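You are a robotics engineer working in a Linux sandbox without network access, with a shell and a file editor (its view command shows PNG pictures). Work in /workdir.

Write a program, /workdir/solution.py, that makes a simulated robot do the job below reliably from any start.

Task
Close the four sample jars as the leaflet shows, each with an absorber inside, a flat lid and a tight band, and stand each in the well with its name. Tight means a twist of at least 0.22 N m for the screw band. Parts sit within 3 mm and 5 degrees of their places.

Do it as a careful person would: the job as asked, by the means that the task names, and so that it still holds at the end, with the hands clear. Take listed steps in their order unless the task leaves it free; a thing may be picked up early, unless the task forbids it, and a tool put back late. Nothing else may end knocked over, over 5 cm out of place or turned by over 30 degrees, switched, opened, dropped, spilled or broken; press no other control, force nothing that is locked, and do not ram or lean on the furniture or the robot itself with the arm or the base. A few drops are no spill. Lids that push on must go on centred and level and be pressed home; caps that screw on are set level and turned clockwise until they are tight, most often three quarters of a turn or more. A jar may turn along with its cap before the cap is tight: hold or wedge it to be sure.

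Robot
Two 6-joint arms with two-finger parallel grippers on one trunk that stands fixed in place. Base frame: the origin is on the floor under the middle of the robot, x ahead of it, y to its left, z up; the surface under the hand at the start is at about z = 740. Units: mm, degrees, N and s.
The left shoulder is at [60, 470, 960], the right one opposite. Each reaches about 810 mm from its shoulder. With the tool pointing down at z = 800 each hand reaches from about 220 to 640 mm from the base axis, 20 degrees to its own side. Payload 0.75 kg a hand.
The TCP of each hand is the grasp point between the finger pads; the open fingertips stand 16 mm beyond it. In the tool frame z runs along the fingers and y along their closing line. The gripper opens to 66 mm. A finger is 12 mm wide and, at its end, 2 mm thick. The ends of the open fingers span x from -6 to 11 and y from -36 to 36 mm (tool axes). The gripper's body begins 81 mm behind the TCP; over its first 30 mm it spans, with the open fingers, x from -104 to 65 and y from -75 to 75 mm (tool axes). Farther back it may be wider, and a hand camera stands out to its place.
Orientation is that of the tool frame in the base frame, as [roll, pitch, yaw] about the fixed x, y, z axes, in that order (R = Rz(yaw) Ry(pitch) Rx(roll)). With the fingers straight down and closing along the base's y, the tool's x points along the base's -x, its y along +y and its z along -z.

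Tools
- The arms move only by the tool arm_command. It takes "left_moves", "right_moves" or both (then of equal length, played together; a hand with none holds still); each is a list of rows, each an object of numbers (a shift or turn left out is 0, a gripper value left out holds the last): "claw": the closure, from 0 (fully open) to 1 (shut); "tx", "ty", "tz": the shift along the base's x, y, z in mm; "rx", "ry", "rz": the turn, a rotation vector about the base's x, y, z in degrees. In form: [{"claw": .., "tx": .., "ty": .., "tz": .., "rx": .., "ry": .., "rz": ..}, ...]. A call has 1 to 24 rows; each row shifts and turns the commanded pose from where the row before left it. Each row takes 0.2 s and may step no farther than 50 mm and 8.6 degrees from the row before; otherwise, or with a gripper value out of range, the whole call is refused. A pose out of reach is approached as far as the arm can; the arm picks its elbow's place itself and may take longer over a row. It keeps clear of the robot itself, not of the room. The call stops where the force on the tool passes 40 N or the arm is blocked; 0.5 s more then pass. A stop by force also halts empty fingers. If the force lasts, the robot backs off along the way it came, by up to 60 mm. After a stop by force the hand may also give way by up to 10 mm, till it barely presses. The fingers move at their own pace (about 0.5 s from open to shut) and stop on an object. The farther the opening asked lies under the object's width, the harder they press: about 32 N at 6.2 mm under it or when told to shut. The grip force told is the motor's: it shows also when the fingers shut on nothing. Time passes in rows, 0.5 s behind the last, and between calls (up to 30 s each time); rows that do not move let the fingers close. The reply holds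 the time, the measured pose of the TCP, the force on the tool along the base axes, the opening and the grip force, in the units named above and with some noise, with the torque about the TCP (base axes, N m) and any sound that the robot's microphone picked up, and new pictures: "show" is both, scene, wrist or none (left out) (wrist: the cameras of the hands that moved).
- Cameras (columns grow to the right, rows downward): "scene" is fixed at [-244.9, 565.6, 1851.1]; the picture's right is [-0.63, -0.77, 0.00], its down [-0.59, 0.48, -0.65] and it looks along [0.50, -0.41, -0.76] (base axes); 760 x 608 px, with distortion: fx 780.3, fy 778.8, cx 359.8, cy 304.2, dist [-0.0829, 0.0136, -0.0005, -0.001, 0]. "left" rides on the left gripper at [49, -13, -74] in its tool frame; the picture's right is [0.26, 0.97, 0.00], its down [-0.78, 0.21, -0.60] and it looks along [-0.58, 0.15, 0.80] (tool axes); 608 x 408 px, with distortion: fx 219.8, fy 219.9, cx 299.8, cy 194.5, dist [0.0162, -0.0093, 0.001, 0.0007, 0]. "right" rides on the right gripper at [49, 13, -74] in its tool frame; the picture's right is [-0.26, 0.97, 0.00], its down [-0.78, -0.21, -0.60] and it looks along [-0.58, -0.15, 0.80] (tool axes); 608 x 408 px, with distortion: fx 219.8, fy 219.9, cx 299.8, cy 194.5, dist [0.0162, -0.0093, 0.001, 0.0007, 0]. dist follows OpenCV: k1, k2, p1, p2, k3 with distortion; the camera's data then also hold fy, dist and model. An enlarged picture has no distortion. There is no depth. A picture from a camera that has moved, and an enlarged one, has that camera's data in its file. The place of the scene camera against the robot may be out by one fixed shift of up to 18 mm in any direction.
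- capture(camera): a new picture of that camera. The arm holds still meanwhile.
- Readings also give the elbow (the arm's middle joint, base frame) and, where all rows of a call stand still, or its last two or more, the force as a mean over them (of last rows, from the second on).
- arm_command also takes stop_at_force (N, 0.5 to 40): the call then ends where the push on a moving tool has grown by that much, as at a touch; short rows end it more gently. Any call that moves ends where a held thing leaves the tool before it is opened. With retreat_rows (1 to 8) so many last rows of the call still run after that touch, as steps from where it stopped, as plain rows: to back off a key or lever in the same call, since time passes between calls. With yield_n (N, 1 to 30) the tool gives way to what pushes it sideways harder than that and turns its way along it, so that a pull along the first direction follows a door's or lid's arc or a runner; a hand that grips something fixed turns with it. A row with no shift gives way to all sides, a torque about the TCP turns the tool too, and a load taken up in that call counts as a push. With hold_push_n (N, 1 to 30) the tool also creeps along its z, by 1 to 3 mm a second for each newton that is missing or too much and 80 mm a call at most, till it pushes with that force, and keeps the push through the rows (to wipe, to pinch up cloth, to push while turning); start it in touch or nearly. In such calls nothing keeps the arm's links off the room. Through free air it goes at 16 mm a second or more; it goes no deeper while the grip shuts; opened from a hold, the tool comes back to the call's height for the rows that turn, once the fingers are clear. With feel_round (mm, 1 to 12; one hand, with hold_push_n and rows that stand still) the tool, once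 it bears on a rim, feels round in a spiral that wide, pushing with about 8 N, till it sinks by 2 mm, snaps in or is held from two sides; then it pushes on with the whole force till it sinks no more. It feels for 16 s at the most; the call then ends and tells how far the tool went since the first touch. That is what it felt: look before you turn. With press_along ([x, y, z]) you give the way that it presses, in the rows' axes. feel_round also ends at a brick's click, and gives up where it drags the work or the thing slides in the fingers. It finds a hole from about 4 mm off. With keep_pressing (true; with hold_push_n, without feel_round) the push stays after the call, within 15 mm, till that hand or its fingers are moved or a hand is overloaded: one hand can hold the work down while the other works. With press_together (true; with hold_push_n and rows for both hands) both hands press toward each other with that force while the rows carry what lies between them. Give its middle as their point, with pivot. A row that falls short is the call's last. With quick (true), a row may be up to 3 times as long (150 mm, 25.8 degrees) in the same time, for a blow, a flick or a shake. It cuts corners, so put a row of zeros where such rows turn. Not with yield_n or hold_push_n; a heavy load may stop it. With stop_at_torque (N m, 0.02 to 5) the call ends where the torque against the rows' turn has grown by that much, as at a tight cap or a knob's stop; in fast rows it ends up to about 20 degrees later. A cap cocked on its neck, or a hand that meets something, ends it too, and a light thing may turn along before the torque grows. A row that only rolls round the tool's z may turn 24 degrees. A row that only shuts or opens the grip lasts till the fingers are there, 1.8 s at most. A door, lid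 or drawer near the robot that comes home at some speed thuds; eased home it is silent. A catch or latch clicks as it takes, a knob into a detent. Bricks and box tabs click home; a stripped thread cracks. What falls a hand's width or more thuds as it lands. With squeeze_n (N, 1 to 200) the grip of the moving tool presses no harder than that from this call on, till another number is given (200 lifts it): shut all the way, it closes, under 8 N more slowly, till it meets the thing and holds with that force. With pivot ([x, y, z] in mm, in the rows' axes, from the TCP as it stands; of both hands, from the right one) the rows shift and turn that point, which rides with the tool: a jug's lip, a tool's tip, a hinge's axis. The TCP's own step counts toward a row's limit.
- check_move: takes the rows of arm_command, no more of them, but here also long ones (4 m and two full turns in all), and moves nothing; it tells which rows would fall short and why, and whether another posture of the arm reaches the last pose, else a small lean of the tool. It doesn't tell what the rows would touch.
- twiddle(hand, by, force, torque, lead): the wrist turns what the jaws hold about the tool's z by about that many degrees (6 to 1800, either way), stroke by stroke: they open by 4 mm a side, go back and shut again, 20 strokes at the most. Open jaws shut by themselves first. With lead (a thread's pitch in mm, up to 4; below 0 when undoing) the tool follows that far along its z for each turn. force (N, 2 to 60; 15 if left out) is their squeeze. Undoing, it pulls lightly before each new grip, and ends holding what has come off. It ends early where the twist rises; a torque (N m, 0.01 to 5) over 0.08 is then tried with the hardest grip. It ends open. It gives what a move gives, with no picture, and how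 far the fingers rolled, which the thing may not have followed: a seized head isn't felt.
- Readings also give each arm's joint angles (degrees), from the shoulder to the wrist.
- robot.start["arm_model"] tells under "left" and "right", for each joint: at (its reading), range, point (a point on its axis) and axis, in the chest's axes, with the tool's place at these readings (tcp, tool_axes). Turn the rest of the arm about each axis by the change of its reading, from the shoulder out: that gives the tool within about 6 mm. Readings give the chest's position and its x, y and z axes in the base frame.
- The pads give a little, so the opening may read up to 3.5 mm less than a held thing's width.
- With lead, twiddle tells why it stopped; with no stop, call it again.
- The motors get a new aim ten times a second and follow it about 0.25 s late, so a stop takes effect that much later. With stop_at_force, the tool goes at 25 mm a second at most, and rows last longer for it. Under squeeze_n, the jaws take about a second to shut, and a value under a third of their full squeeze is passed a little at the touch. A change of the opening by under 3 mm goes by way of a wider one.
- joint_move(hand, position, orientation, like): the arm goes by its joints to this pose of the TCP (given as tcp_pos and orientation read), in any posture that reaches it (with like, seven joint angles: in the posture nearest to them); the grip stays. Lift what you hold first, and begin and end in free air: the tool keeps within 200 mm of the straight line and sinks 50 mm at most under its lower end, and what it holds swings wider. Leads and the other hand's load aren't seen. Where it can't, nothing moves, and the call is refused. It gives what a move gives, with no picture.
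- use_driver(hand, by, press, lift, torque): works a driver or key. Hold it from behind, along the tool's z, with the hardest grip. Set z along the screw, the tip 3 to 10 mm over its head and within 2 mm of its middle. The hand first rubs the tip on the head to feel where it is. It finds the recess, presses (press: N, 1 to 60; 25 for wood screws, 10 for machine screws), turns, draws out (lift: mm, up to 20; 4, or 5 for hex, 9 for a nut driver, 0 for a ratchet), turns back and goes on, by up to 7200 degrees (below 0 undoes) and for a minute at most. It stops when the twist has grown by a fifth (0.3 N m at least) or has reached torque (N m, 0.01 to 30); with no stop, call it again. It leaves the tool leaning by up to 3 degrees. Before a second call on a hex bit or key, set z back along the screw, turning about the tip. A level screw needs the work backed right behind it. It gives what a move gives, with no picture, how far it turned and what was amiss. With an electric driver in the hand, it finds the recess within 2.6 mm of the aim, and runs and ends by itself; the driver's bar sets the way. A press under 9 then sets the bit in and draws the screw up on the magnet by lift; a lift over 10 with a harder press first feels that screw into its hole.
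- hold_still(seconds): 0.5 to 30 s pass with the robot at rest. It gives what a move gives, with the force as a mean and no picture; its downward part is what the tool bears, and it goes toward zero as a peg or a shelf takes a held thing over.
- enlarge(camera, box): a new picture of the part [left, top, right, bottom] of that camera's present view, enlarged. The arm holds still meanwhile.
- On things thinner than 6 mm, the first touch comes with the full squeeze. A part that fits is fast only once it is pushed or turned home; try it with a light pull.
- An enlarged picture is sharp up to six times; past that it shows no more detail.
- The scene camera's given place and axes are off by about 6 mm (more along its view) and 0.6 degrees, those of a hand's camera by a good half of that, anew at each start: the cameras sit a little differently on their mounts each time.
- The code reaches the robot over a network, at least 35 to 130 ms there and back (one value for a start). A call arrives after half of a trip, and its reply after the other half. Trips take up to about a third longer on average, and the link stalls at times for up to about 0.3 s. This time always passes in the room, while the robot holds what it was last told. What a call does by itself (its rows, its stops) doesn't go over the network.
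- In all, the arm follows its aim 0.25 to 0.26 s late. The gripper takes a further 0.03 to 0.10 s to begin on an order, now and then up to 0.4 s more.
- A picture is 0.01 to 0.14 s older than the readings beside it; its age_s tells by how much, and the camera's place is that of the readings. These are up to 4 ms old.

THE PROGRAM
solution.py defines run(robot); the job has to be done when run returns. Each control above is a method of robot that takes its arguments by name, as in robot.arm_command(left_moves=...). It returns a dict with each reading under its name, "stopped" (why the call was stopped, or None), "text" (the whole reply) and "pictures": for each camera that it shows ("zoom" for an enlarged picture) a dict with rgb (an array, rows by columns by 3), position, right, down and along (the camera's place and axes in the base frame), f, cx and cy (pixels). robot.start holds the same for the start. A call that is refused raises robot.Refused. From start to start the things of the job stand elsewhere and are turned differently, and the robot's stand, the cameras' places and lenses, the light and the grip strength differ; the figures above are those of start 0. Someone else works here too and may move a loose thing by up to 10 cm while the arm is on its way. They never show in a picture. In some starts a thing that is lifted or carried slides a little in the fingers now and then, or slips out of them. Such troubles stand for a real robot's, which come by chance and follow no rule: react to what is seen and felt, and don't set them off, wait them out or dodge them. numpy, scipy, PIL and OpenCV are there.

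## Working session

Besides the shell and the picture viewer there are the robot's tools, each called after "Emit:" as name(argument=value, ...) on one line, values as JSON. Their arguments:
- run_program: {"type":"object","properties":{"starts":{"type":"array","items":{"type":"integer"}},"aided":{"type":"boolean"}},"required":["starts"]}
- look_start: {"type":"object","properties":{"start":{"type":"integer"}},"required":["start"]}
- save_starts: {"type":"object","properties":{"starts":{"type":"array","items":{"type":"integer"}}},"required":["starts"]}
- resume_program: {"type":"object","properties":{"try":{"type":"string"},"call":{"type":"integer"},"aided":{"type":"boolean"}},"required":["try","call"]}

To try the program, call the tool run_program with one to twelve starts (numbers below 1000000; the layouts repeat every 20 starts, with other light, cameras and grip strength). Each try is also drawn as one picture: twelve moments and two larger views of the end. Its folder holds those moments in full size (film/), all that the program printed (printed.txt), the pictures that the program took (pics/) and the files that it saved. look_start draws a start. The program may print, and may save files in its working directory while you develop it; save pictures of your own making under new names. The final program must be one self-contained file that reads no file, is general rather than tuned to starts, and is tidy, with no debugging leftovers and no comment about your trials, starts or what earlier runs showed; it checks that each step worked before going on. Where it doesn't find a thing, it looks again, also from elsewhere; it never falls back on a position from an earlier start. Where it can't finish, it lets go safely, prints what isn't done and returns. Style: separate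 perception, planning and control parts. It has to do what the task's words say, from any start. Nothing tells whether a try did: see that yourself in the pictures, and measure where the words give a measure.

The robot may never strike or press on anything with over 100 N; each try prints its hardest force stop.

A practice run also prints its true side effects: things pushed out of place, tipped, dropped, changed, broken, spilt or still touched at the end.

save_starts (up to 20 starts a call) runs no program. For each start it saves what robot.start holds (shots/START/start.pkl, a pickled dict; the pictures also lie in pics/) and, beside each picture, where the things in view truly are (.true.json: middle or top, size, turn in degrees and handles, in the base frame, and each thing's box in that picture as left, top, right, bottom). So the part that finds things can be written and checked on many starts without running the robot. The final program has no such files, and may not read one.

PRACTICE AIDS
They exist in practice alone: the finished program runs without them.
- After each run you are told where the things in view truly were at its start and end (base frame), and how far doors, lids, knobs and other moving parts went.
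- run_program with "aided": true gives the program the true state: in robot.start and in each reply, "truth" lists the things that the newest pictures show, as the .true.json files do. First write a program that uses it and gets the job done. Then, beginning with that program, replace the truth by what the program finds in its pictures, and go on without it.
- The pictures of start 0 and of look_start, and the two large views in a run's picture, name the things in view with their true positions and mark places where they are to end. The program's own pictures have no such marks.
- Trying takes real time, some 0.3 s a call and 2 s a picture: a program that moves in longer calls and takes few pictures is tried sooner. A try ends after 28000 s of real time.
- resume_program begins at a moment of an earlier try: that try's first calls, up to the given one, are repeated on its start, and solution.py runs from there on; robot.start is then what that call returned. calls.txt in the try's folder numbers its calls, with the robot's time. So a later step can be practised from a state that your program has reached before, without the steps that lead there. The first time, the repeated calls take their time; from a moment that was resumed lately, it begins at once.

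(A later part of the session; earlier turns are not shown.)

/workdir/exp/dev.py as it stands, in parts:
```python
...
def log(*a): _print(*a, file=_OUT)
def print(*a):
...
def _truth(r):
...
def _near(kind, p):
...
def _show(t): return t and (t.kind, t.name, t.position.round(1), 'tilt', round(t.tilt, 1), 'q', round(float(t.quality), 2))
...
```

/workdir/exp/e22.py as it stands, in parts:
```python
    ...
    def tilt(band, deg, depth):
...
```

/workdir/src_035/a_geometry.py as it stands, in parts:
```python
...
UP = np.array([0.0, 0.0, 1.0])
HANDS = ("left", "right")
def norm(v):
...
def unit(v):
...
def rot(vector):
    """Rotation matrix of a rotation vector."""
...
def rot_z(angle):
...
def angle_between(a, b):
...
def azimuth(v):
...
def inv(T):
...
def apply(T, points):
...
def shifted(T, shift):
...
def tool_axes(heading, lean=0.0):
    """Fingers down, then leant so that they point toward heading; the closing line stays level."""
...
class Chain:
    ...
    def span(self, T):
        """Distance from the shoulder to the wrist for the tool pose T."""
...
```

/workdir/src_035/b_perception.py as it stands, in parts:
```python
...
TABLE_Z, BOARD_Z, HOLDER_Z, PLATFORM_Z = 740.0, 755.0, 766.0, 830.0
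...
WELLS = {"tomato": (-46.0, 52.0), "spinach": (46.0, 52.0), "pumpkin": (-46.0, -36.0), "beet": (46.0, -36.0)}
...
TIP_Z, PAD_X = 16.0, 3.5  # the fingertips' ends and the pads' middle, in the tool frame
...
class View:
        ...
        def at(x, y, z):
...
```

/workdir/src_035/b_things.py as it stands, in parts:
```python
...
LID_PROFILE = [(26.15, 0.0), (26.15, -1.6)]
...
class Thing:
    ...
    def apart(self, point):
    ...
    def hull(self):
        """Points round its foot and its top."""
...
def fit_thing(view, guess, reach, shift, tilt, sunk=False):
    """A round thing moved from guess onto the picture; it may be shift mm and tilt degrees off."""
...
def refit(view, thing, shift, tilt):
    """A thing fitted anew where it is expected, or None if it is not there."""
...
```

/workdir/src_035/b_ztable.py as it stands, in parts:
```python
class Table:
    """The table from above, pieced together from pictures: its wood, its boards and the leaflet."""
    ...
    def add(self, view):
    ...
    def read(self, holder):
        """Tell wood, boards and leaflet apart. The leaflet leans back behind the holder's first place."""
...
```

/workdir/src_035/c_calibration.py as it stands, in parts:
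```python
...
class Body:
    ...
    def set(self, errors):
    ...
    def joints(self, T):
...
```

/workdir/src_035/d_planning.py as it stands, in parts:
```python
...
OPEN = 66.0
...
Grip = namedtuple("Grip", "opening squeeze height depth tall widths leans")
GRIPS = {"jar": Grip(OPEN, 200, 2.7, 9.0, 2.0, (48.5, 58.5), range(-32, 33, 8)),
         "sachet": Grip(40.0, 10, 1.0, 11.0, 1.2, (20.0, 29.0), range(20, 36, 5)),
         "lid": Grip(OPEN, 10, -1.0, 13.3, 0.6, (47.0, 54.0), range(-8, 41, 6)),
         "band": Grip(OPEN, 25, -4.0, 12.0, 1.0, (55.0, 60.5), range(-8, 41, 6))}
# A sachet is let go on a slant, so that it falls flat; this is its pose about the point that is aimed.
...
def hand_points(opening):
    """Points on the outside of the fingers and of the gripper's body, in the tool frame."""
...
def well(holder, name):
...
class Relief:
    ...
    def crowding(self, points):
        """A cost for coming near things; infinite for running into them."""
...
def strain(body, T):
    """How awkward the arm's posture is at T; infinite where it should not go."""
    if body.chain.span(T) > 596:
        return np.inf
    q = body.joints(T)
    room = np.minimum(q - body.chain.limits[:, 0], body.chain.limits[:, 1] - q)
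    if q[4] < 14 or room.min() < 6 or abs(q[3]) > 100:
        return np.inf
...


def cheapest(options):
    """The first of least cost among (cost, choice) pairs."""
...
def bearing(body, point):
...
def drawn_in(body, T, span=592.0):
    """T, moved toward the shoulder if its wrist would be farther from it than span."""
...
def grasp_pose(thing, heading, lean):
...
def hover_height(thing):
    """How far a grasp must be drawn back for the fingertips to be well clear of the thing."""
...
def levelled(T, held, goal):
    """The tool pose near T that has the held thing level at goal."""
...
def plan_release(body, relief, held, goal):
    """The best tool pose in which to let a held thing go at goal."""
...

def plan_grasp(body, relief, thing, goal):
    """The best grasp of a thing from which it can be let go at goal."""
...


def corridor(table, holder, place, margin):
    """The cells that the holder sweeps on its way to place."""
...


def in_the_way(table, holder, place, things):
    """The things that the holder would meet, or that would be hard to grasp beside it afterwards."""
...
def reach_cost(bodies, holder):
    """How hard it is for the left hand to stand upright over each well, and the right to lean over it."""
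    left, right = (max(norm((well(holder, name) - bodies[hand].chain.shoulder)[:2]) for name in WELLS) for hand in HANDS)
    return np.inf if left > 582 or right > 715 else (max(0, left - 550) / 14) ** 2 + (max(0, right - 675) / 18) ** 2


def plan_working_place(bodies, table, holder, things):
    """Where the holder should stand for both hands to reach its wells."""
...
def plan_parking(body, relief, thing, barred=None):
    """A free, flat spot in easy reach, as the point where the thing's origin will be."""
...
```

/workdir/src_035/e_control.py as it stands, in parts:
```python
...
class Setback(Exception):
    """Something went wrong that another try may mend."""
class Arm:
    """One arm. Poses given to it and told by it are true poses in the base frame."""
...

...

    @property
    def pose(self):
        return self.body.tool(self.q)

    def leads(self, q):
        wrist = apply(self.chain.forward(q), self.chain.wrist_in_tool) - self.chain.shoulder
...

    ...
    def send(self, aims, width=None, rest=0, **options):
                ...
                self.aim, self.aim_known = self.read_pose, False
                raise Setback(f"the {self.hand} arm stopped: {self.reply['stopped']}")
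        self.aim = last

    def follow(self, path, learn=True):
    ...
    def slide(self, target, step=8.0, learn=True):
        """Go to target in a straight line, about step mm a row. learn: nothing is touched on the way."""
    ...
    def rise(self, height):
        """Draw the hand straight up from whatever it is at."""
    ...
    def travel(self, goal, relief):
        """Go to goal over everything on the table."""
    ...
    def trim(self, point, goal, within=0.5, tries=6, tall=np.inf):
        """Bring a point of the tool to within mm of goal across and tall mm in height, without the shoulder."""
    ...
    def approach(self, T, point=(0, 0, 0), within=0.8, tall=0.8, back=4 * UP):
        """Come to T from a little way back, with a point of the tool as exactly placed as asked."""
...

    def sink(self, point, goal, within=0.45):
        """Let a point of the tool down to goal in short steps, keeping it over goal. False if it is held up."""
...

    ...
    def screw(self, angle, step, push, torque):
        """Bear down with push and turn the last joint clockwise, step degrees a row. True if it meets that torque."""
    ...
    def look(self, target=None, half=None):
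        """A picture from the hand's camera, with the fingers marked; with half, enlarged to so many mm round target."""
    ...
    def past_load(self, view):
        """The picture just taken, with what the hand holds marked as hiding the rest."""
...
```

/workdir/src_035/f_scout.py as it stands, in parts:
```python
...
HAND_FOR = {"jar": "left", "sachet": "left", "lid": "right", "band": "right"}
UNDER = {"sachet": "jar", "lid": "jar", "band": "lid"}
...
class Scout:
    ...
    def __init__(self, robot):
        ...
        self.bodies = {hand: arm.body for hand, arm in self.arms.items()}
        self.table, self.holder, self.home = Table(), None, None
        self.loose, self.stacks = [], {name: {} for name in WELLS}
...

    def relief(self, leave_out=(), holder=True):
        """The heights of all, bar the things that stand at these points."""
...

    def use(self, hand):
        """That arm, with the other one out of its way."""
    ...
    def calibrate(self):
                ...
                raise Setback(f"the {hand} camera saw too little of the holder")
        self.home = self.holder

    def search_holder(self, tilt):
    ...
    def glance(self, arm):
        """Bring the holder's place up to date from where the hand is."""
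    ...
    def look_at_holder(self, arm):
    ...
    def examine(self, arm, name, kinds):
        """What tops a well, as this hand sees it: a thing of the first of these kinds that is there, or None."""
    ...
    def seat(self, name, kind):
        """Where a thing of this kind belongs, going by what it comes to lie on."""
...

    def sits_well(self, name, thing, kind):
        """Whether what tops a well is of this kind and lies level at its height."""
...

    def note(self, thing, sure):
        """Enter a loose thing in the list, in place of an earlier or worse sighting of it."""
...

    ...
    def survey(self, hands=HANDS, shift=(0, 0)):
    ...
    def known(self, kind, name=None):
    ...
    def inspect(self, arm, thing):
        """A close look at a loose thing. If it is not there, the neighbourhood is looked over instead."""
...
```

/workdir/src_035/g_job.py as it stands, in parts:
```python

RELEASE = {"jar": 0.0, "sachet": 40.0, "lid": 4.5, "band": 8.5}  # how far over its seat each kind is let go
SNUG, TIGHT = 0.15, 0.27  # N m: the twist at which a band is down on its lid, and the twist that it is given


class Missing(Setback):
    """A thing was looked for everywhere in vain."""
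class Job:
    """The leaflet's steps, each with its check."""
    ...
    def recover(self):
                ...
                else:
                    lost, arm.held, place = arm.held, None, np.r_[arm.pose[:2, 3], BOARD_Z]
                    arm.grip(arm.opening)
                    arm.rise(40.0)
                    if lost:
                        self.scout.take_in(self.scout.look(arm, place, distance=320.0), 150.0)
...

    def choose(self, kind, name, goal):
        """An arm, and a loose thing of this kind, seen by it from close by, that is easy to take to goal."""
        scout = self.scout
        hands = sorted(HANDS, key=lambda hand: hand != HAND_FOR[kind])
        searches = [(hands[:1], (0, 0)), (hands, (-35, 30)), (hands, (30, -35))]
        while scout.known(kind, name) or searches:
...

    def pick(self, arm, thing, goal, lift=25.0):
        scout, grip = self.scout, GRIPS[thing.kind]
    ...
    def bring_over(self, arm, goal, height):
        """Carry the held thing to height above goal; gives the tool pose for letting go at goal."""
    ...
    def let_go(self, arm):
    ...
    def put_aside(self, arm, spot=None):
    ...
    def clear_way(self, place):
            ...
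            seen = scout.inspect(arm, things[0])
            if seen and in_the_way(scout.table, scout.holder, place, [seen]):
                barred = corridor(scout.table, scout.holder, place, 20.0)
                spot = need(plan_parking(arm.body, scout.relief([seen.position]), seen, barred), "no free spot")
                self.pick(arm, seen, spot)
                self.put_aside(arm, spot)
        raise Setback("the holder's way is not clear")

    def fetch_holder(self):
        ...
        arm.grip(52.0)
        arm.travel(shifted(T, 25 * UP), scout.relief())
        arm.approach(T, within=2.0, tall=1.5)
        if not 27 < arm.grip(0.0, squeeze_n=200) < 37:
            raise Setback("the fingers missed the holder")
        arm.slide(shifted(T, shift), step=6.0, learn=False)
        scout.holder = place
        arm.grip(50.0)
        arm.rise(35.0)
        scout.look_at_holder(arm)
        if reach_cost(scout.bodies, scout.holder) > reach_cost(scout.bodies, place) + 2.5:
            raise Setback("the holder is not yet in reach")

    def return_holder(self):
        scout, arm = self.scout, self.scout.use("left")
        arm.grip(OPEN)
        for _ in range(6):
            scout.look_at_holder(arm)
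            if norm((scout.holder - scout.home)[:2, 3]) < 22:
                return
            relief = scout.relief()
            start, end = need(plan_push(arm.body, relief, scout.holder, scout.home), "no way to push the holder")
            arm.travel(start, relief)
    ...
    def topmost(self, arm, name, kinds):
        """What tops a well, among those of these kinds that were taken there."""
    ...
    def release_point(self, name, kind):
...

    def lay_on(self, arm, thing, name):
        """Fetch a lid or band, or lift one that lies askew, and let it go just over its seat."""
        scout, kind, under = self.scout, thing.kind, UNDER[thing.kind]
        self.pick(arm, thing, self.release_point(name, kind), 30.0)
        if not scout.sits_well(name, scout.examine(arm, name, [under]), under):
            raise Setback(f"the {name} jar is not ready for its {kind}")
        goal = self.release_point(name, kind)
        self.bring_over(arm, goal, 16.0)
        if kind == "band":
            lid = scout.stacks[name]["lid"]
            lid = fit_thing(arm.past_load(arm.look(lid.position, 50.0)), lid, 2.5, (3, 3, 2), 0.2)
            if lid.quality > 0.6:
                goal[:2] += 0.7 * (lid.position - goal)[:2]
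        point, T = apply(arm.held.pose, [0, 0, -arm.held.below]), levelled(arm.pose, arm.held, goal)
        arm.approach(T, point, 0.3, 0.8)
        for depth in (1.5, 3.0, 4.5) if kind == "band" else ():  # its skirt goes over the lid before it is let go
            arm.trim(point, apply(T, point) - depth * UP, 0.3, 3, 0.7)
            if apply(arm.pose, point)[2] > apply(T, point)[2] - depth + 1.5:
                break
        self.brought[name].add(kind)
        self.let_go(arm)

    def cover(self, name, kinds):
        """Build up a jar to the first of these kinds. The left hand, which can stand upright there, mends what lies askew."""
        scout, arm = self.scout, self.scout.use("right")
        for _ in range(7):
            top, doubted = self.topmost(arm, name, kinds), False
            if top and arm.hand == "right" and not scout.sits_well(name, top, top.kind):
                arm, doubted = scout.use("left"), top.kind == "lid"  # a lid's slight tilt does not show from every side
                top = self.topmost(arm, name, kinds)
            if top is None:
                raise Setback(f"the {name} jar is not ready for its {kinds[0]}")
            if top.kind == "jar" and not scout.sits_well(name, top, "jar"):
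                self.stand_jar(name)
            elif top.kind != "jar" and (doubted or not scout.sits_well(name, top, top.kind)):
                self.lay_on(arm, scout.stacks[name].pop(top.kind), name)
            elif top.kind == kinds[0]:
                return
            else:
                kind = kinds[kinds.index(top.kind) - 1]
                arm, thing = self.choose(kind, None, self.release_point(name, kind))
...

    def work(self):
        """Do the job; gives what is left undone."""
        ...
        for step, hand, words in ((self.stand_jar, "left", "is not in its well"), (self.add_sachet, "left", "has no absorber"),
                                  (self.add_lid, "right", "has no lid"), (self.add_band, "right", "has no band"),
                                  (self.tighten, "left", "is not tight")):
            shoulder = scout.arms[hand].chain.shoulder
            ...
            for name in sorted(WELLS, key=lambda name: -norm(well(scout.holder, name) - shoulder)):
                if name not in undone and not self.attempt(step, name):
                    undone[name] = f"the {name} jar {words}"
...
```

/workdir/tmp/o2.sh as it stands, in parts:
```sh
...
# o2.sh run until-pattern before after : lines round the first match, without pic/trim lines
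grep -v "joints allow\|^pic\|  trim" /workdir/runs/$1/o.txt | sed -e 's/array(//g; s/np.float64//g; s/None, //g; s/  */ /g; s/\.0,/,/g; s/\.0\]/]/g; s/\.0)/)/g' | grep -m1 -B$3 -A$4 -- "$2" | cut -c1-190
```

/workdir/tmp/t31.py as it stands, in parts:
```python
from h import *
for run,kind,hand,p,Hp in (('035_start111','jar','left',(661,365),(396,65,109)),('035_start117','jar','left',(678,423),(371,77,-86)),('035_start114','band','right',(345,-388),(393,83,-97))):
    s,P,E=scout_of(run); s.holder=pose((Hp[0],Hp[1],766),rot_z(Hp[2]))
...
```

```bash
cd /workdir; cat > tmp/p40.py <<'EOF'
from ed import edit
edit('src/d_planning.py',
 ('range(-32, 33, 8)),','range(-48, 49, 8)),'),
 ('(47.0, 54.0), range(-8, 41, 6)),','(47.0, 54.0), range(-38, 41, 6)),'),
 ('(55.0, 60.5), range(-8, 41, 6))}','(55.0, 60.5), range(-38, 41, 6))}'),
 ('    if body.chain.span(T) > 596:\n        return np.inf\n','    if not 240 < body.chain.span(T) < 596:\n        return np.inf\n'),
 ('q[4] < 14 or','q[4] < 17 or'),
 (('def plan_grasp(','def corridor('),'''def can_leave(body, T, back):
    """Whether the hand can draw back from T and rise on to where it travels."""
    return np.isfinite(strain(body, shifted(T, back)) + strain(body, drawn_in(body, shifted(T, back + 50 * UP), 570.0)))


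def plan_grasp(body, relief, thing, goal):
    """The best grasp of a thing from which it can be let go at goal."""
    grip, hand, best = GRIPS[thing.kind], hand_points(GRIPS[thing.kind].opening), (np.inf, None)
    back, sideways = hover_height(thing) * thing.axis, 0.3 if thing.tilt > 14 else 0.05
    for lean in sorted(grip.leans, key=abs):
        later = 0 if thing.kind == "sachet" else (lean / 30) ** 2 + max(0, -8 - lean) / 12
        if later < best[0]:
            later += plan_release(body, relief, thing.at(inv(grasp_pose(thing, 180, lean)) @ thing.pose), goal)[0]
        for heading in ([180] if thing.kind == "sachet" else range(0, 360, 15)) if later < best[0] else []:
            T = grasp_pose(thing, heading, lean)
            points = apply(T, hand)
            cost = later + relief.crowding(np.vstack([points, points + back / 2, points + back])) + (T[2, 1] / sideways) ** 2
            if cost < best[0] and cost + strain(body, T) < best[0] and can_leave(body, T, back):
                best = cost + strain(body, T), T
    return best


def upright_over(body, point, spin):
    """The tool pose at point with the fingers straight down, turned by spin from the arm's own heading."""
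    return pose(point, tool_axes(bearing(body, point) + spin))


def plan_nudge(body, thing, seat):
    """How to stand the open fingers round a lid or band that lies off its seat, and the way that it should go.

    Gives the upright tool pose, with the closing line along that way; None if the thing lies too far off."""
    way = unit(((seat - thing.position) - 30 * thing.axis) * [1, 1, 0])
    reach = np.r_[(thing.hull() - seat) @ way, -LID_PROFILE[0][0], LID_PROFILE[0][0]]
    if np.ptp(reach) > OPEN - 3:
        return None, way
    tips = max(thing.position[2] - thing.radius * np.sin(np.radians(thing.tilt)) - 8.0, seat[2] - 19.0)
    centre = np.r_[(seat + way * (reach.min() + reach.max()) / 2)[:2], min(tips, seat[2] - 7.0) + TIP_Z]
    return upright_over(body, centre, (azimuth(way) - bearing(body, centre)) % 180 - 90), way


'''),
)
edit('src/e_control.py',
 ('''                raise Setback(f"the {self.hand} arm stopped: {self.reply['stopped']}")
''','''                raise Setback(f"the {self.hand} arm stopped: {self.reply['stopped']}")
            self.aim_known &= "out of reach" not in self.reply["text"]
'''),
 ('''    def sink(self, point''','''    def place(self, T, point):
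        """Bring a point of the tool to where it is at T, in a new run-up if it has come to rest beside that."""
        for _ in range(3):
            self.approach(T, point, 0.4, 1.5)
            if norm((apply(T, point) - apply(self.pose, point))[:2]) < 1.5:
                return
            self.rise(7.0)

    def sink(self, point'''),
)
edit('src/f_scout.py',
 ('self.table, self.holder, self.home = Table(), None, None','self.table, self.holder = Table(), None'),
 ('        self.home = self.holder\n',''),
 (('    def sits_well(','    def note('),'''    def sits_well(self, name, thing, kind, tilt=2.8):
        """Whether what tops a well is of this kind and lies at its height, level within tilt."""
        return bool(thing and thing.kind == kind and thing.tilt < tilt and thing.position[2] < self.seat(name, kind)[2] + 3)

'''),
 ('''    def relief(self, leave_out''','''    @property
    def clock(self):
        return max(arm.reply["t"] for arm in self.arms.values())

    def relief(self, leave_out'''),
)
edit('src/g_job.py',
 ('"lid": 4.5, "band": 8.5}','"lid": 5.5, "band": 9.5}'),
 ('''that it is given
''','''that it is given
THREAD = 3.6  # a band that has sunk farther than this is at the end of its thread
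PATIENCE = 4200.0  # s; no step is begun after this time
'''),
 ('''each well

    def attempt''','''each well
        self.squared = set()  # the wells whose lids were centred on their jars
        self.unturned = {}  # the height of each band before it was turned
        self.home = None  # where the holder stood before it was drawn near

    def attempt'''),
 ('''                    lost, arm.held, place = arm.held, None, np.r_[arm.pose[:2, 3], BOARD_Z]
''','''                    lost, arm.held, place = arm.held, None, np.r_[arm.pose[:2, 3], BOARD_Z]
                    if arm.force[2] > 15:
                        arm.rise(10.0)
'''),
 (('    def choose(','    def pick('),'''    def effort(self, hand, thing, goal):
        return plan_grasp(self.scout.bodies[hand], self.scout.relief([thing.position, goal]), thing, goal)[0]

    def easiest(self, hands, things, goal):
        """The hand and the thing that make the easiest way to goal; the first hand unless that is hard for it."""
        options = []
        for hand in hands:
            if cheapest(options)[0] > 25:
                shoulder = self.scout.arms[hand].chain.shoulder
                options += [(min(self.effort(hand, thing, goal), 30 + thing.apart(shoulder) / 100)
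                             + 20 * max(0, 0.85 - thing.quality), (hand, thing)) for thing in things]
        return cheapest(options)[1]

    def choose(self, kind, name, goal):
        """An arm, and a loose thing of this kind, seen by it from close by, that it can take to goal."""
        scout = self.scout
        hands = sorted(HANDS, key=lambda hand: hand != HAND_FOR[kind])
        for search in (None, (hands[:1], (0, 0)), (hands, (-35, 30)), (hands, (30, -35))):
            if search:
                scout.survey(*search)
            in_vain = []
            for _ in range(5):
                things = [thing for thing in scout.known(kind, name) if all(thing.apart(point) > 20 for point in in_vain)]
                if not things:
                    break
                hand, thing = self.easiest(hands, things, goal)
                seen = scout.inspect(scout.use(hand), thing)
                if seen and np.isfinite(self.effort(hand, seen, goal)):
                    return scout.arms[hand], seen
                if not (seen and self.shift_aside(scout.arms[hand], seen)):
                    in_vain.append(thing.position)
        raise Missing(f"no {kind} is to be had")

    def shift_aside(self, arm, thing, barred=None):
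        """Take a loose thing to a free spot in easy reach; tells whether there is a way to."""
        spot = plan_parking(arm.body, self.scout.relief([thing.position]), thing, barred)[1]
        if spot is None or thing.kind == "sachet" or not np.isfinite(self.effort(arm.hand, thing, spot)):
            return False
        self.pick(arm, thing, spot)
        self.put_aside(arm, spot)
        return True

'''),
 (('            if seen and in_the_way(','        raise Setback("the holder\'s way'),'''            if seen and in_the_way(scout.table, scout.holder, place, [seen]):
                if not self.shift_aside(arm, seen, corridor(scout.table, scout.holder, place, 20.0)):
                    break
'''),
 ('''        scout = self.scout
        place = plan_working_place(''','''        scout = self.scout
        scout.look_at_holder(scout.use("left"))
        place = plan_working_place('''),
 (('        arm.travel(shifted(T, 25 * UP), scout.relief())\n        arm.approach(T, within=2.0','        arm.grip(50.0)'),'''        arm.travel(shifted(T, 25 * UP), scout.relief())
        before = scout.holder
        if not scout.glance(arm) or norm((scout.holder - before)[:2, 3]) > 6:
            scout.look_at_holder(arm)
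            if norm((scout.holder - before)[:2, 3]) > 6:
                raise Setback("the holder is no longer where it was")
            arm.travel(shifted(T, 25 * UP), scout.relief())
        arm.approach(T, within=2.0, tall=1.5)
        if not 27 < arm.grip(0.0, squeeze_n=200) < 37:
            raise Setback("the fingers missed the holder")
        self.home = scout.holder if self.home is None else self.home
        end = shifted(T, shift)
        arm.slide(end, step=6.0, learn=False)
        lag = (end - arm.pose)[:3, 3] * [1, 1, 0]
        if norm(lag) > 8:
            arm.slide(shifted(end, unit(lag) * min(norm(lag), 25.0)), step=4.0, learn=False)
        scout.holder = shifted(scout.holder, (arm.pose - T)[:3, 3] * [1, 1, 0])
'''),
 ('''        scout, arm = self.scout, self.scout.use("left")
        arm.grip(OPEN)
        for _ in range(6):
            scout.look_at_holder(arm)
            if norm((scout.holder - scout.home)[:2, 3]) < 22:''','''        scout, arm = self.scout, self.scout.use("left")
        arm.grip(OPEN)
        for _ in range(6):
            scout.look_at_holder(arm)
            if self.home is None or norm((scout.holder - self.home)[:2, 3]) < 22:'''),
 ('scout.holder, scout.home), "no way','scout.holder, self.home), "no way'),
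 (('    def lay_on(','    def work('),'''    def lay_on(self, arm, thing, name):
        """Fetch a lid or band, or lift one that lies askew, and let it go just over its seat."""
        scout, kind, under = self.scout, thing.kind, UNDER[thing.kind]
        in_place = thing.apart(well(scout.holder, name)) < 25
        self.pick(arm, thing, self.release_point(name, kind), 16.0 if in_place else 30.0)
        if not scout.sits_well(name, scout.examine(arm, name, [under]), under, 6.5):
            raise Setback(f"the {name} jar is not ready for its {kind}")
        goal = self.release_point(name, kind)
        self.bring_over(arm, goal, 16.0)
        if kind == "band":
            lid = scout.stacks[name]["lid"]
            lid = fit_thing(arm.past_load(arm.look(lid.position, 50.0)), lid, 2.5, (3, 3, 2), 0.2)
            if lid.quality > 0.6:
                goal[:2] += 0.7 * (lid.position - goal)[:2]
        T = levelled(arm.pose, arm.held, goal)
        foot = apply(arm.held.pose, [0, 0, -arm.held.below])
        jutting = apply(T, foot)[2] - apply(T, hand_points(arm.width))[:, 2].min()
        arm.place(shifted(T, max(jutting, 0.0) * UP), foot)
        self.brought[name].add(kind)
        if kind == "lid":
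            self.squared.discard(name)
        self.let_go(arm)

    def nudge(self, arm, name, thing):
        """Centre a lid or band that lies on its jar between the upright fingers; tells whether there is room to."""
        scout = self.scout
        T, way = plan_nudge(arm.body, thing, scout.seat(name, thing.kind))
        if T is None:
            return False
        arm.grip(OPEN)
        arm.travel(shifted(T, (thing.top + 24 - T[2, 3]) * UP), scout.relief())
        seen = refit(arm.look(thing.position, 45.0), thing, (3, 3, 2), 1.0)
        if seen is None:
            raise Setback(f"the {thing.kind} is no longer on the {name} jar")
        error = seen.position - thing.position
        arm.approach(shifted(T, error), within=0.7, tall=1.5)
        centre = np.r_[(scout.seat(name, thing.kind) + error)[:2], arm.pose[2, 3]]
        if thing.kind == "band":  # its low side is brought up to the lid, so that its high side drops over the edge
            arm.trim(np.zeros(3), centre + 1.5 * way, 0.5)
            arm.grip(60.5, squeeze_n=10)
            arm.grip(OPEN)
        else:  # the fingers close on it and on the jar's neck, from two sides in turn
            across = T[:3, :3] @ rot_z(90 if arm.q[5] > 0 else -90).T
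            for R in (None, across):
                if R is not None:
                    arm.slide(pose(centre, R), learn=False)
                arm.trim(np.zeros(3), centre, 0.5, 4)
                arm.grip(0.0, squeeze_n=10)
                arm.grip(OPEN)
            self.squared.add(name)
        arm.rise(30.0)
        return True

    def is_set(self, name, top):
        """Whether what tops a well is ready to be built on. A lid's slight tilt does not show from every side."""
        if top.kind == "lid":
            return name in self.squared and self.scout.sits_well(name, top, "lid", 5.5)
        return self.scout.sits_well(name, top, top.kind)

    def cover(self, name, kinds, hand):
        """Build up a jar to the first of these kinds. Only the left hand can stand upright there and set things straight."""
        scout, arm, nudges = self.scout, self.scout.use(hand), 0
        for _ in range(10):
            top = self.topmost(arm, name, kinds)
            if top is None:
                raise Setback(f"the {name} jar is not ready for its {kinds[0]}")
            if top.kind == kinds[0] and (hand == "right" or self.is_set(name, top)):
                return
            if self.is_set(name, top):
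                kind = kinds[kinds.index(top.kind) - 1]
                arm, thing = self.choose(kind, None, self.release_point(name, kind))
                self.lay_on(arm, thing, name)
            elif arm.hand == "right":
                arm = scout.use("left")
            elif top.kind == "jar":
                self.stand_jar(name)
            elif nudges < 3 and self.nudge(arm, name, top):
                nudges += 1
            else:
                nudges = 0
                self.lay_on(arm, scout.stacks[name].pop(top.kind), name)
        raise Setback(f"the {kinds[0]} does not sit level on the {name} jar")

    def add_lid(self, name):
        self.cover(name, ["lid", "jar"], "right")

    def square_lid(self, name):
        self.cover(name, ["lid", "jar"], "left")

    def add_band(self, name):
        self.cover(name, ["band", "lid", "jar"], "right")

    def tighten(self, name):
        """Turn the band clockwise, stroke by stroke, until it holds against the twist and goes down no farther.

        The hand bears down meanwhile, so that the jar is held on the well's floor and does not turn along."""
        self.cover(name, ["band", "lid", "jar"], "left")
        scout, arm = self.scout, self.scout.use("left")
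        band, down, met, proof, push = scout.stacks[name]["band"], 0.0, False, 0, 18.0
        arm.grip(OPEN)
        for _ in range(10):
            arm.travel(upright_over(arm.body, band.position + 29 * UP, 135), scout.relief())
            band = refit(arm.look(band.position, 45.0), band, (3, 3, 3), 1.0)
            if not scout.sits_well(name, band, "band"):
                raise Setback(f"no band sits level on the {name} jar")
            before, down = down, self.unturned.setdefault(name, band.position[2]) - band.position[2]
            proof *= down - before < 0.35
            if proof >= (2 if down > THREAD else 3):
                return
            arm.approach(upright_over(arm.body, band.position + 6.5 * UP, 135), within=0.6, tall=0.8)
            if not 56.3 < arm.grip(0.0, squeeze_n=200) < 60.5:
                raise Setback("the fingers missed the band")
            if down > (2.4 if met else THREAD):
                met, push = arm.screw(72.0, 4.0, push, TIGHT), min(push + 2, 22.0)
                proof += met * (2 if band.apart(arm.pose[:3, 3]) < 5 else 1)  # off the middle, the twist is less sure
            else:
                met = arm.screw(280.0, 8.0, 11.0, TIGHT if met else SNUG)
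            arm.grip(OPEN)
            arm.rise(40.0)
        raise Setback(f"the band on the {name} jar is not tight")

'''),
 ('''(self.add_lid, "right", "has no lid"), (self.add_band, "right", "has no band"),
                                  (self.tighten, "left", "is not tight")):''','''(self.add_lid, "right", "has no lid"), (self.square_lid, "left", "has no level lid"),
                                  (self.add_band, "right", "has no band"), (self.tighten, "left", "is not tight")):'''),
 ('if name not in undone and not self.attempt(step, name):','if name not in undone and not (scout.clock < PATIENCE and self.attempt(step, name)):'),
)
EOF
cd tmp; python p40.py; cd ..; ./mk.sh; grep -c "out of reach" runs/035_*/o.txt; cat tmp/lib.py | head -30
cat > tmp/t40.py <<'EOF'
from h import *
import time
s,P,E=scout_of('035_start111'); s.holder=pose((396,65,766),rot_z(109)); body=s.bodies['left']
print('upright check', upright_over(body,np.array([400,80,820.]),135).round(2), (tool_axes(bearing(body,np.array([400,80,820.])))@rot_z(-135)).round(2))
t0=min([t for t in s.loose if t.kind=='jar'],key=lambda t:t.apart(np.array((661,365))))
for p in ((661,365),(678,423),(690,300)):
    out=[]
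    for d in range(0,360,30):
        t=t0.at(pose((*p,780),rot(rot_z(d)@[0,25,0]))); goal=s.seat(t.name,'jar'); relief=s.relief([t0.position,goal]); a=time.time()
        c,T=plan_grasp(body,relief,t,goal); spot=plan_parking(body,relief,t)[1]; c2=plan_grasp(body,relief,t,spot)[0]
        out.append((d,round(c,1),T is not None and round(angle_between(-T[:3,2],t.axis)),round(c2,1)))
    print(p,out,time.time()-a)
s,P,E=scout_of('035_start114'); s.holder=pose((393,83,766),rot_z(-97)); body=s.bodies['right']
t=min([t for t in s.loose if t.kind=='band'],key=lambda t:t.apart(np.array((345,-388)))); print(show(t))
for name in WELLS:
    goal=s.seat(name,'band')+9.5*UP; c,T=plan_grasp(body,s.relief([t.position,goal]),t,goal); print(name,c,body.joints(T).round(),body.chain.span(T))
for t in s.loose:
    hand=HAND_FOR[t.kind]; goal=s.seat(t.name or 'beet',t.kind)+RELEASE[t.kind]*UP; a=time.time(); c,T=plan_grasp(s.bodies[hand],s.relief([t.position,goal]),t,goal)
    print(show(t),round(c,1),T is not None and s.bodies[hand].joints(T).round(),round(time.time()-a,2))
EOF
cd tmp; python t40.py 2>&1 | sed 's/np.float64//g'
```

```text
runs/035_start105/o.txt:0
runs/035_start109/o.txt:0
runs/035_start110/o.txt:0
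runs/035_start111/o.txt:0
runs/035_start112/o.txt:0
runs/035_start113/o.txt:0
runs/035_start114/o.txt:9
runs/035_start115/o.txt:0
runs/035_start116/o.txt:2
runs/035_start117/o.txt:0
runs/035_start118/o.txt:0
runs/035_start119/o.txt:0
import pickle,glob,sys,time,json
sys.path.insert(0,'/workdir/tmp')
for f in sorted(glob.glob('/workdir/src/[a-z]_*.py')): exec(compile(open(f).read(),f,'exec'))
from sheet import sheet
np.set_printoptions(precision=2,suppress=True,linewidth=200)
def load(run):
    P=pickle.load(open(sorted(glob.glob(f'/workdir/runs/{run}*/pics.pkl'),key=len)[0],'rb'))
    for p in P:
        if np.ndim(p['pic']['rgb'])<3: p['pic']['rgb']=cv2.imdecode(p['pic']['rgb'],1)
        v=p['view']=View(p['pic'],p['camera'])
        if p.get('tool') is not None:
            for hull in finger_hulls(p['width']): v.hide(apply(p['tool'],hull),1.0)
    return P
def draw(v,items,scale=1,base=None):
    im=cv2.resize(v.rgb,None,fx=scale,fy=scale,interpolation=cv2.INTER_CUBIC) if base is None else base
    for pts,col in items:
        for p in (v.project(pts)+.5)*scale-.5: cv2.circle(im,(int(round(p[0])),int(round(p[1]))),1,col if not isinstance(col,int) else (255,0,255),-1)
    return im
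def drawfit(v,outline,f,scale=1,base=None):
    pts=apply(f.pose,outline[:,:3]); return draw(v,[(pts[f.good],(0,255,255)),(pts[~f.good&f.seen],(255,0,0))],scale,base)
upright check [[ -0.07  -1.     0.   400.  ]
 [ -1.     0.07   0.    80.  ]
 [  0.     0.    -1.   820.  ]
 [  0.     0.     0.     1.  ]] [[-0.07 -1.    0.  ]
 [-1.    0.07  0.  ]
 [ 0.    0.   -1.  ]]
(661, 365) [(0, (2.5), 40, (2.7)), (30, (2.3), 32, (2.5)), (60, (1.8), 24, (2.1)), (90, (1.3), 16, (1.5)), (120, (0.3), 0, (0.3)), (150, (0.1), 0, (0.1)), (180, (0.1), 0, (0.1)), (210, (0.4), 0, (0.3)), (240, (1.2), 16, (1.4)), (270, (1.7), 24, (1.9)), (300, (2.2), 32, (2.5)), (330, (2.6), 40, (2.7))] 0.3474247455596924
(678, 423) [(0, (2.6), 40, (2.8)), (30, (2.7), 40, (2.9)), (60, (2.2), 32, (2.5)), (90, (1.9), 24, (2.2)), (120, (0.5), 8, (0.5)), (150, (0.1), 0, (0.1)), (180, (0.0), 0, (0.0)), (210, (0.2), 0, (0.2)), (240, (0.8), 8, (0.8)), (270, (2.0), 24, (2.2)), (300, (2.3), 32, (2.6)), (330, (2.7), 40, (2.9))] 0.36310911178588867
(690, 300) [(0, inf, False, inf), (30, inf, False, inf), (60, inf, False, inf), (90, (4.8), 24, (5.1)), (120, (0.8), 8, (0.8)), (150, (0.3), 0, (0.3)), (180, (1.7), 8, (1.7)), (210, (2.3), 16, (2.5)), (240, (3.9), 40, (4.1)), (270, (4.2), 40, (4.3)), (300, (4.6), 48, (4.7)), (330, inf, False, inf)] 0.3623356819152832
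('band', None, [340.7, -391.7, 762.0], 'tilt', 20.3, 'toward', -159, 'q', 0.96)
tomato 5.705183788862002 [ 15.  26. 118.   1.  50.   1.] 360.9321091473211
spinach 2.834687289553617 [ 15.  17. 133.   3.  27.  -1.] 295.79760828020176
pumpkin 4.16758871219578 [ 15.  23. 123.   2.  43.   0.] 339.6285578030686
beet 2.4212234423697705 [ 15.  17. 133.   3.  27.  -1.] 295.79760828020176
('jar', 'pumpkin', [337.3, 116.5, 781.0], 'tilt', 0.0, 'toward', 0, 'q', 0.71) 0.0 [52. 34. 95. -2. 51.  4.] 0.04
('jar', 'tomato', [505.5, 359.1, 781.0], 'tilt', 0.0, 'toward', 0, 'q', 0.87) 0.1 [ 15.  35.  92.  -2.  52. -33.] 0.04
('sachet', None, [607.1, 256.5, 768.0], 'tilt', 0.0, 'toward', 0, 'q', 0.8) 1.0 [ 24.  48.  72. -14.  41.  28.] 0.04
('sachet', None, [605.4, 312.7, 768.0], 'tilt', 0.0, 'toward', 0, 'q', 0.8) 1.0 [ 18.  44.  80. -10.  36.  17.] 0.04
('sachet', None, [603.6, 369.1, 768.0], 'tilt', 0.0, 'toward', 0, 'q', 0.8) 1.1 [11. 41. 85. -4. 32.  3.] 0.04
('sachet', None, [544.3, 397.4, 768.0], 'tilt', 0.0, 'toward', 0, 'q', 0.8) inf False 0.04
('sachet', None, [600.2, 424.8, 768.0], 'tilt', 0.0, 'toward', 0, 'q', 0.8) 1.2 [ 6. 40. 88. -8. 31. 12.] 0.05
('jar', 'beet', [409.5, 421.4, 781.0], 'tilt', 0.0, 'toward', 0, 'q', 0.84) 0.0 [  8.  20. 119.  -2.  39.   6.] 0.04
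('jar', 'spinach', [496.5, 427.1, 781.0], 'tilt', 0.0, 'toward', 0, 'q', 0.78) 0.2 [  4.  29. 104.   6.  41. -50.] 0.08
('band', None, [323.9, -290.6, 769.3], 'tilt', 0.0, 'toward', 171, 'q', 0.96) 0.8 [  29.   19.  128.   17.   32. -103.] 0.16
('band', None, [321.1, -17.9, 752.7], 'tilt', 0.0, 'toward', 63, 'q', 0.99) 1.8 [ 60.  43.  83.   4.  40. -15.] 0.11
('lid', None, [439.4, -164.9, 767.6], 'tilt', 0.0, 'toward', 18, 'q', 1.0) 0.1 [39. 35. 94.  2. 37. -5.] 0.09
('lid', None, [528.4, -142.6, 766.5], 'tilt', 0.1, 'toward', -12, 'q', 1.0) 0.1 [35. 50. 66.  2. 51. -8.] 0.09
('sachet', None, [552.6, -306.8, 768.0], 'tilt', 0.0, 'toward', 0, 'q', 0.8) inf False 0.04
('lid', None, [550.6, -230.2, 766.2], 'tilt', 0.0, 'toward', 21, 'q', 1.0) 0.1 [27. 45. 76.  1. 46. -1.] 0.08
('lid', None, [574.6, -316.1, 766.0], 'tilt', 0.0, 'toward', -11, 'q', 1.0) 0.1 [18. 44. 78. -4. 45. 24.] 0.06
('band', None, [520.5, -415.9, 752.1], 'tilt', 0.0, 'toward', -20, 'q', 0.94) 0.4 [ 11.  38.  95. -14.  41.  83.] 0.08
('band', None, [340.7, -391.7, 762.0], 'tilt', 20.3, 'toward', -159, 'q', 0.96) 2.4 [ 15.  17. 133.   3.  27.  -1.] 0.15
```

```bash
cd /workdir; cat > tmp/p41.py <<'EOF'
from ed import edit
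edit('src/d_planning.py',
 ('''    way = unit(((seat - thing.position) - 30 * thing.axis) * [1, 1, 0])
''','''    downhill = 30 if thing.kind == "lid" else -30  # a lid must go toward its low side, a band toward its high side
    way = unit((seat - thing.position + downhill * thing.axis) * [1, 1, 0])
'''))
edit('src/g_job.py',('rot_z(90 if arm.q[5] > 0 else -90).T','rot_z(90 if arm.q[5] > 0 else -90)'))
EOF
cd tmp; python p41.py; cd ..
cat >> exp/dev.py <<'EOF'
import zlib
def _flat(o):
    if isinstance(o, (Job, Scout, Arm, Body, Chain, Thing, Table)) or type(o).__name__ == 'Lens':
        return ('@', type(o).__name__, {k: _flat(v) for k, v in vars(o).items() if k not in ('robot', 'reply', 'xy', 'colours', 'steepness', 'bodies')})
    if type(o) is dict: return {k: _flat(v) for k, v in o.items()}
    if type(o) is list: return [_flat(v) for v in o]
    return o
def _unflat(o):
    if type(o) is tuple and len(o) == 3 and isinstance(o[0], str) and o[0] == '@':
        x = Table() if o[1] == 'Table' else object.__new__(globals()[o[1]]); vars(x).update({k: _unflat(v) for k, v in o[2].items()}); return x
    if type(o) is dict: return {k: _unflat(v) for k, v in o.items()}
    if type(o) is list: return [_unflat(v) for v in o]
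    return o
def _load(path, robot):
    job = _unflat(pickle.loads(zlib.decompress(open(path, 'rb').read()))); s = job.scout
    s.bodies = {h: a.body for h, a in s.arms.items()}
    for a in s.arms.values():
        a.robot, a.chain = robot, a.body.chain
        if robot: a.read(robot.start)
    return job
_a2 = Job.attempt
def _a(self, step, *a, **k):
    try: open(f'state_{_LAST["n"]}.z', 'wb').write(zlib.compress(pickle.dumps(_flat(self)), 1))
    except Exception: log(traceback.format_exc())
    return _a2(self, step, *a, **k)
Job.attempt = _a
_nudge = Job.nudge
def _n(self, arm, name, thing):
    _LAST['truth'] = _truth(_LAST['reply']); b = _near(thing.kind, thing.position), _near('jar', thing.position)
    r = _nudge(self, arm, name, thing); _LAST['truth'] = _truth(_LAST['reply'])
    log('  NUDGE', r, _show(thing), 'off', (thing.position - self.scout.seat(name, thing.kind)).round(1), 'TRUE', b, '->', _near(thing.kind, thing.position), _near('jar', thing.position)); return r
Job.nudge = _n
EOF
cat > exp/inj.py <<'EOF'

_place = Arm.place; _OFF = {'lid': [3, 5, 7, 4], 'band': [2, 3, 4.5, 2.5]}; _RNG = np.random.default_rng()
def _p(self, T, point):
    if self.hand == 'right' and _OFF[self.held.kind]:
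        off = rot_z(_RNG.uniform(0, 360)) @ [_OFF[self.held.kind].pop(0), 0, 0]; log('  INJECT', off); T = shifted(T, off)
    _place(self, T, point)
Arm.place = _p
EOF
grep -n "^class" src/b_perception.py src/c_calibration.py; ./mk.sh dev inj
```

```text
src/b_perception.py:17:class View:
src/b_perception.py:140:class Fit:
src/c_calibration.py:6:class Body:
src/c_calibration.py:32:class Calibration:
```

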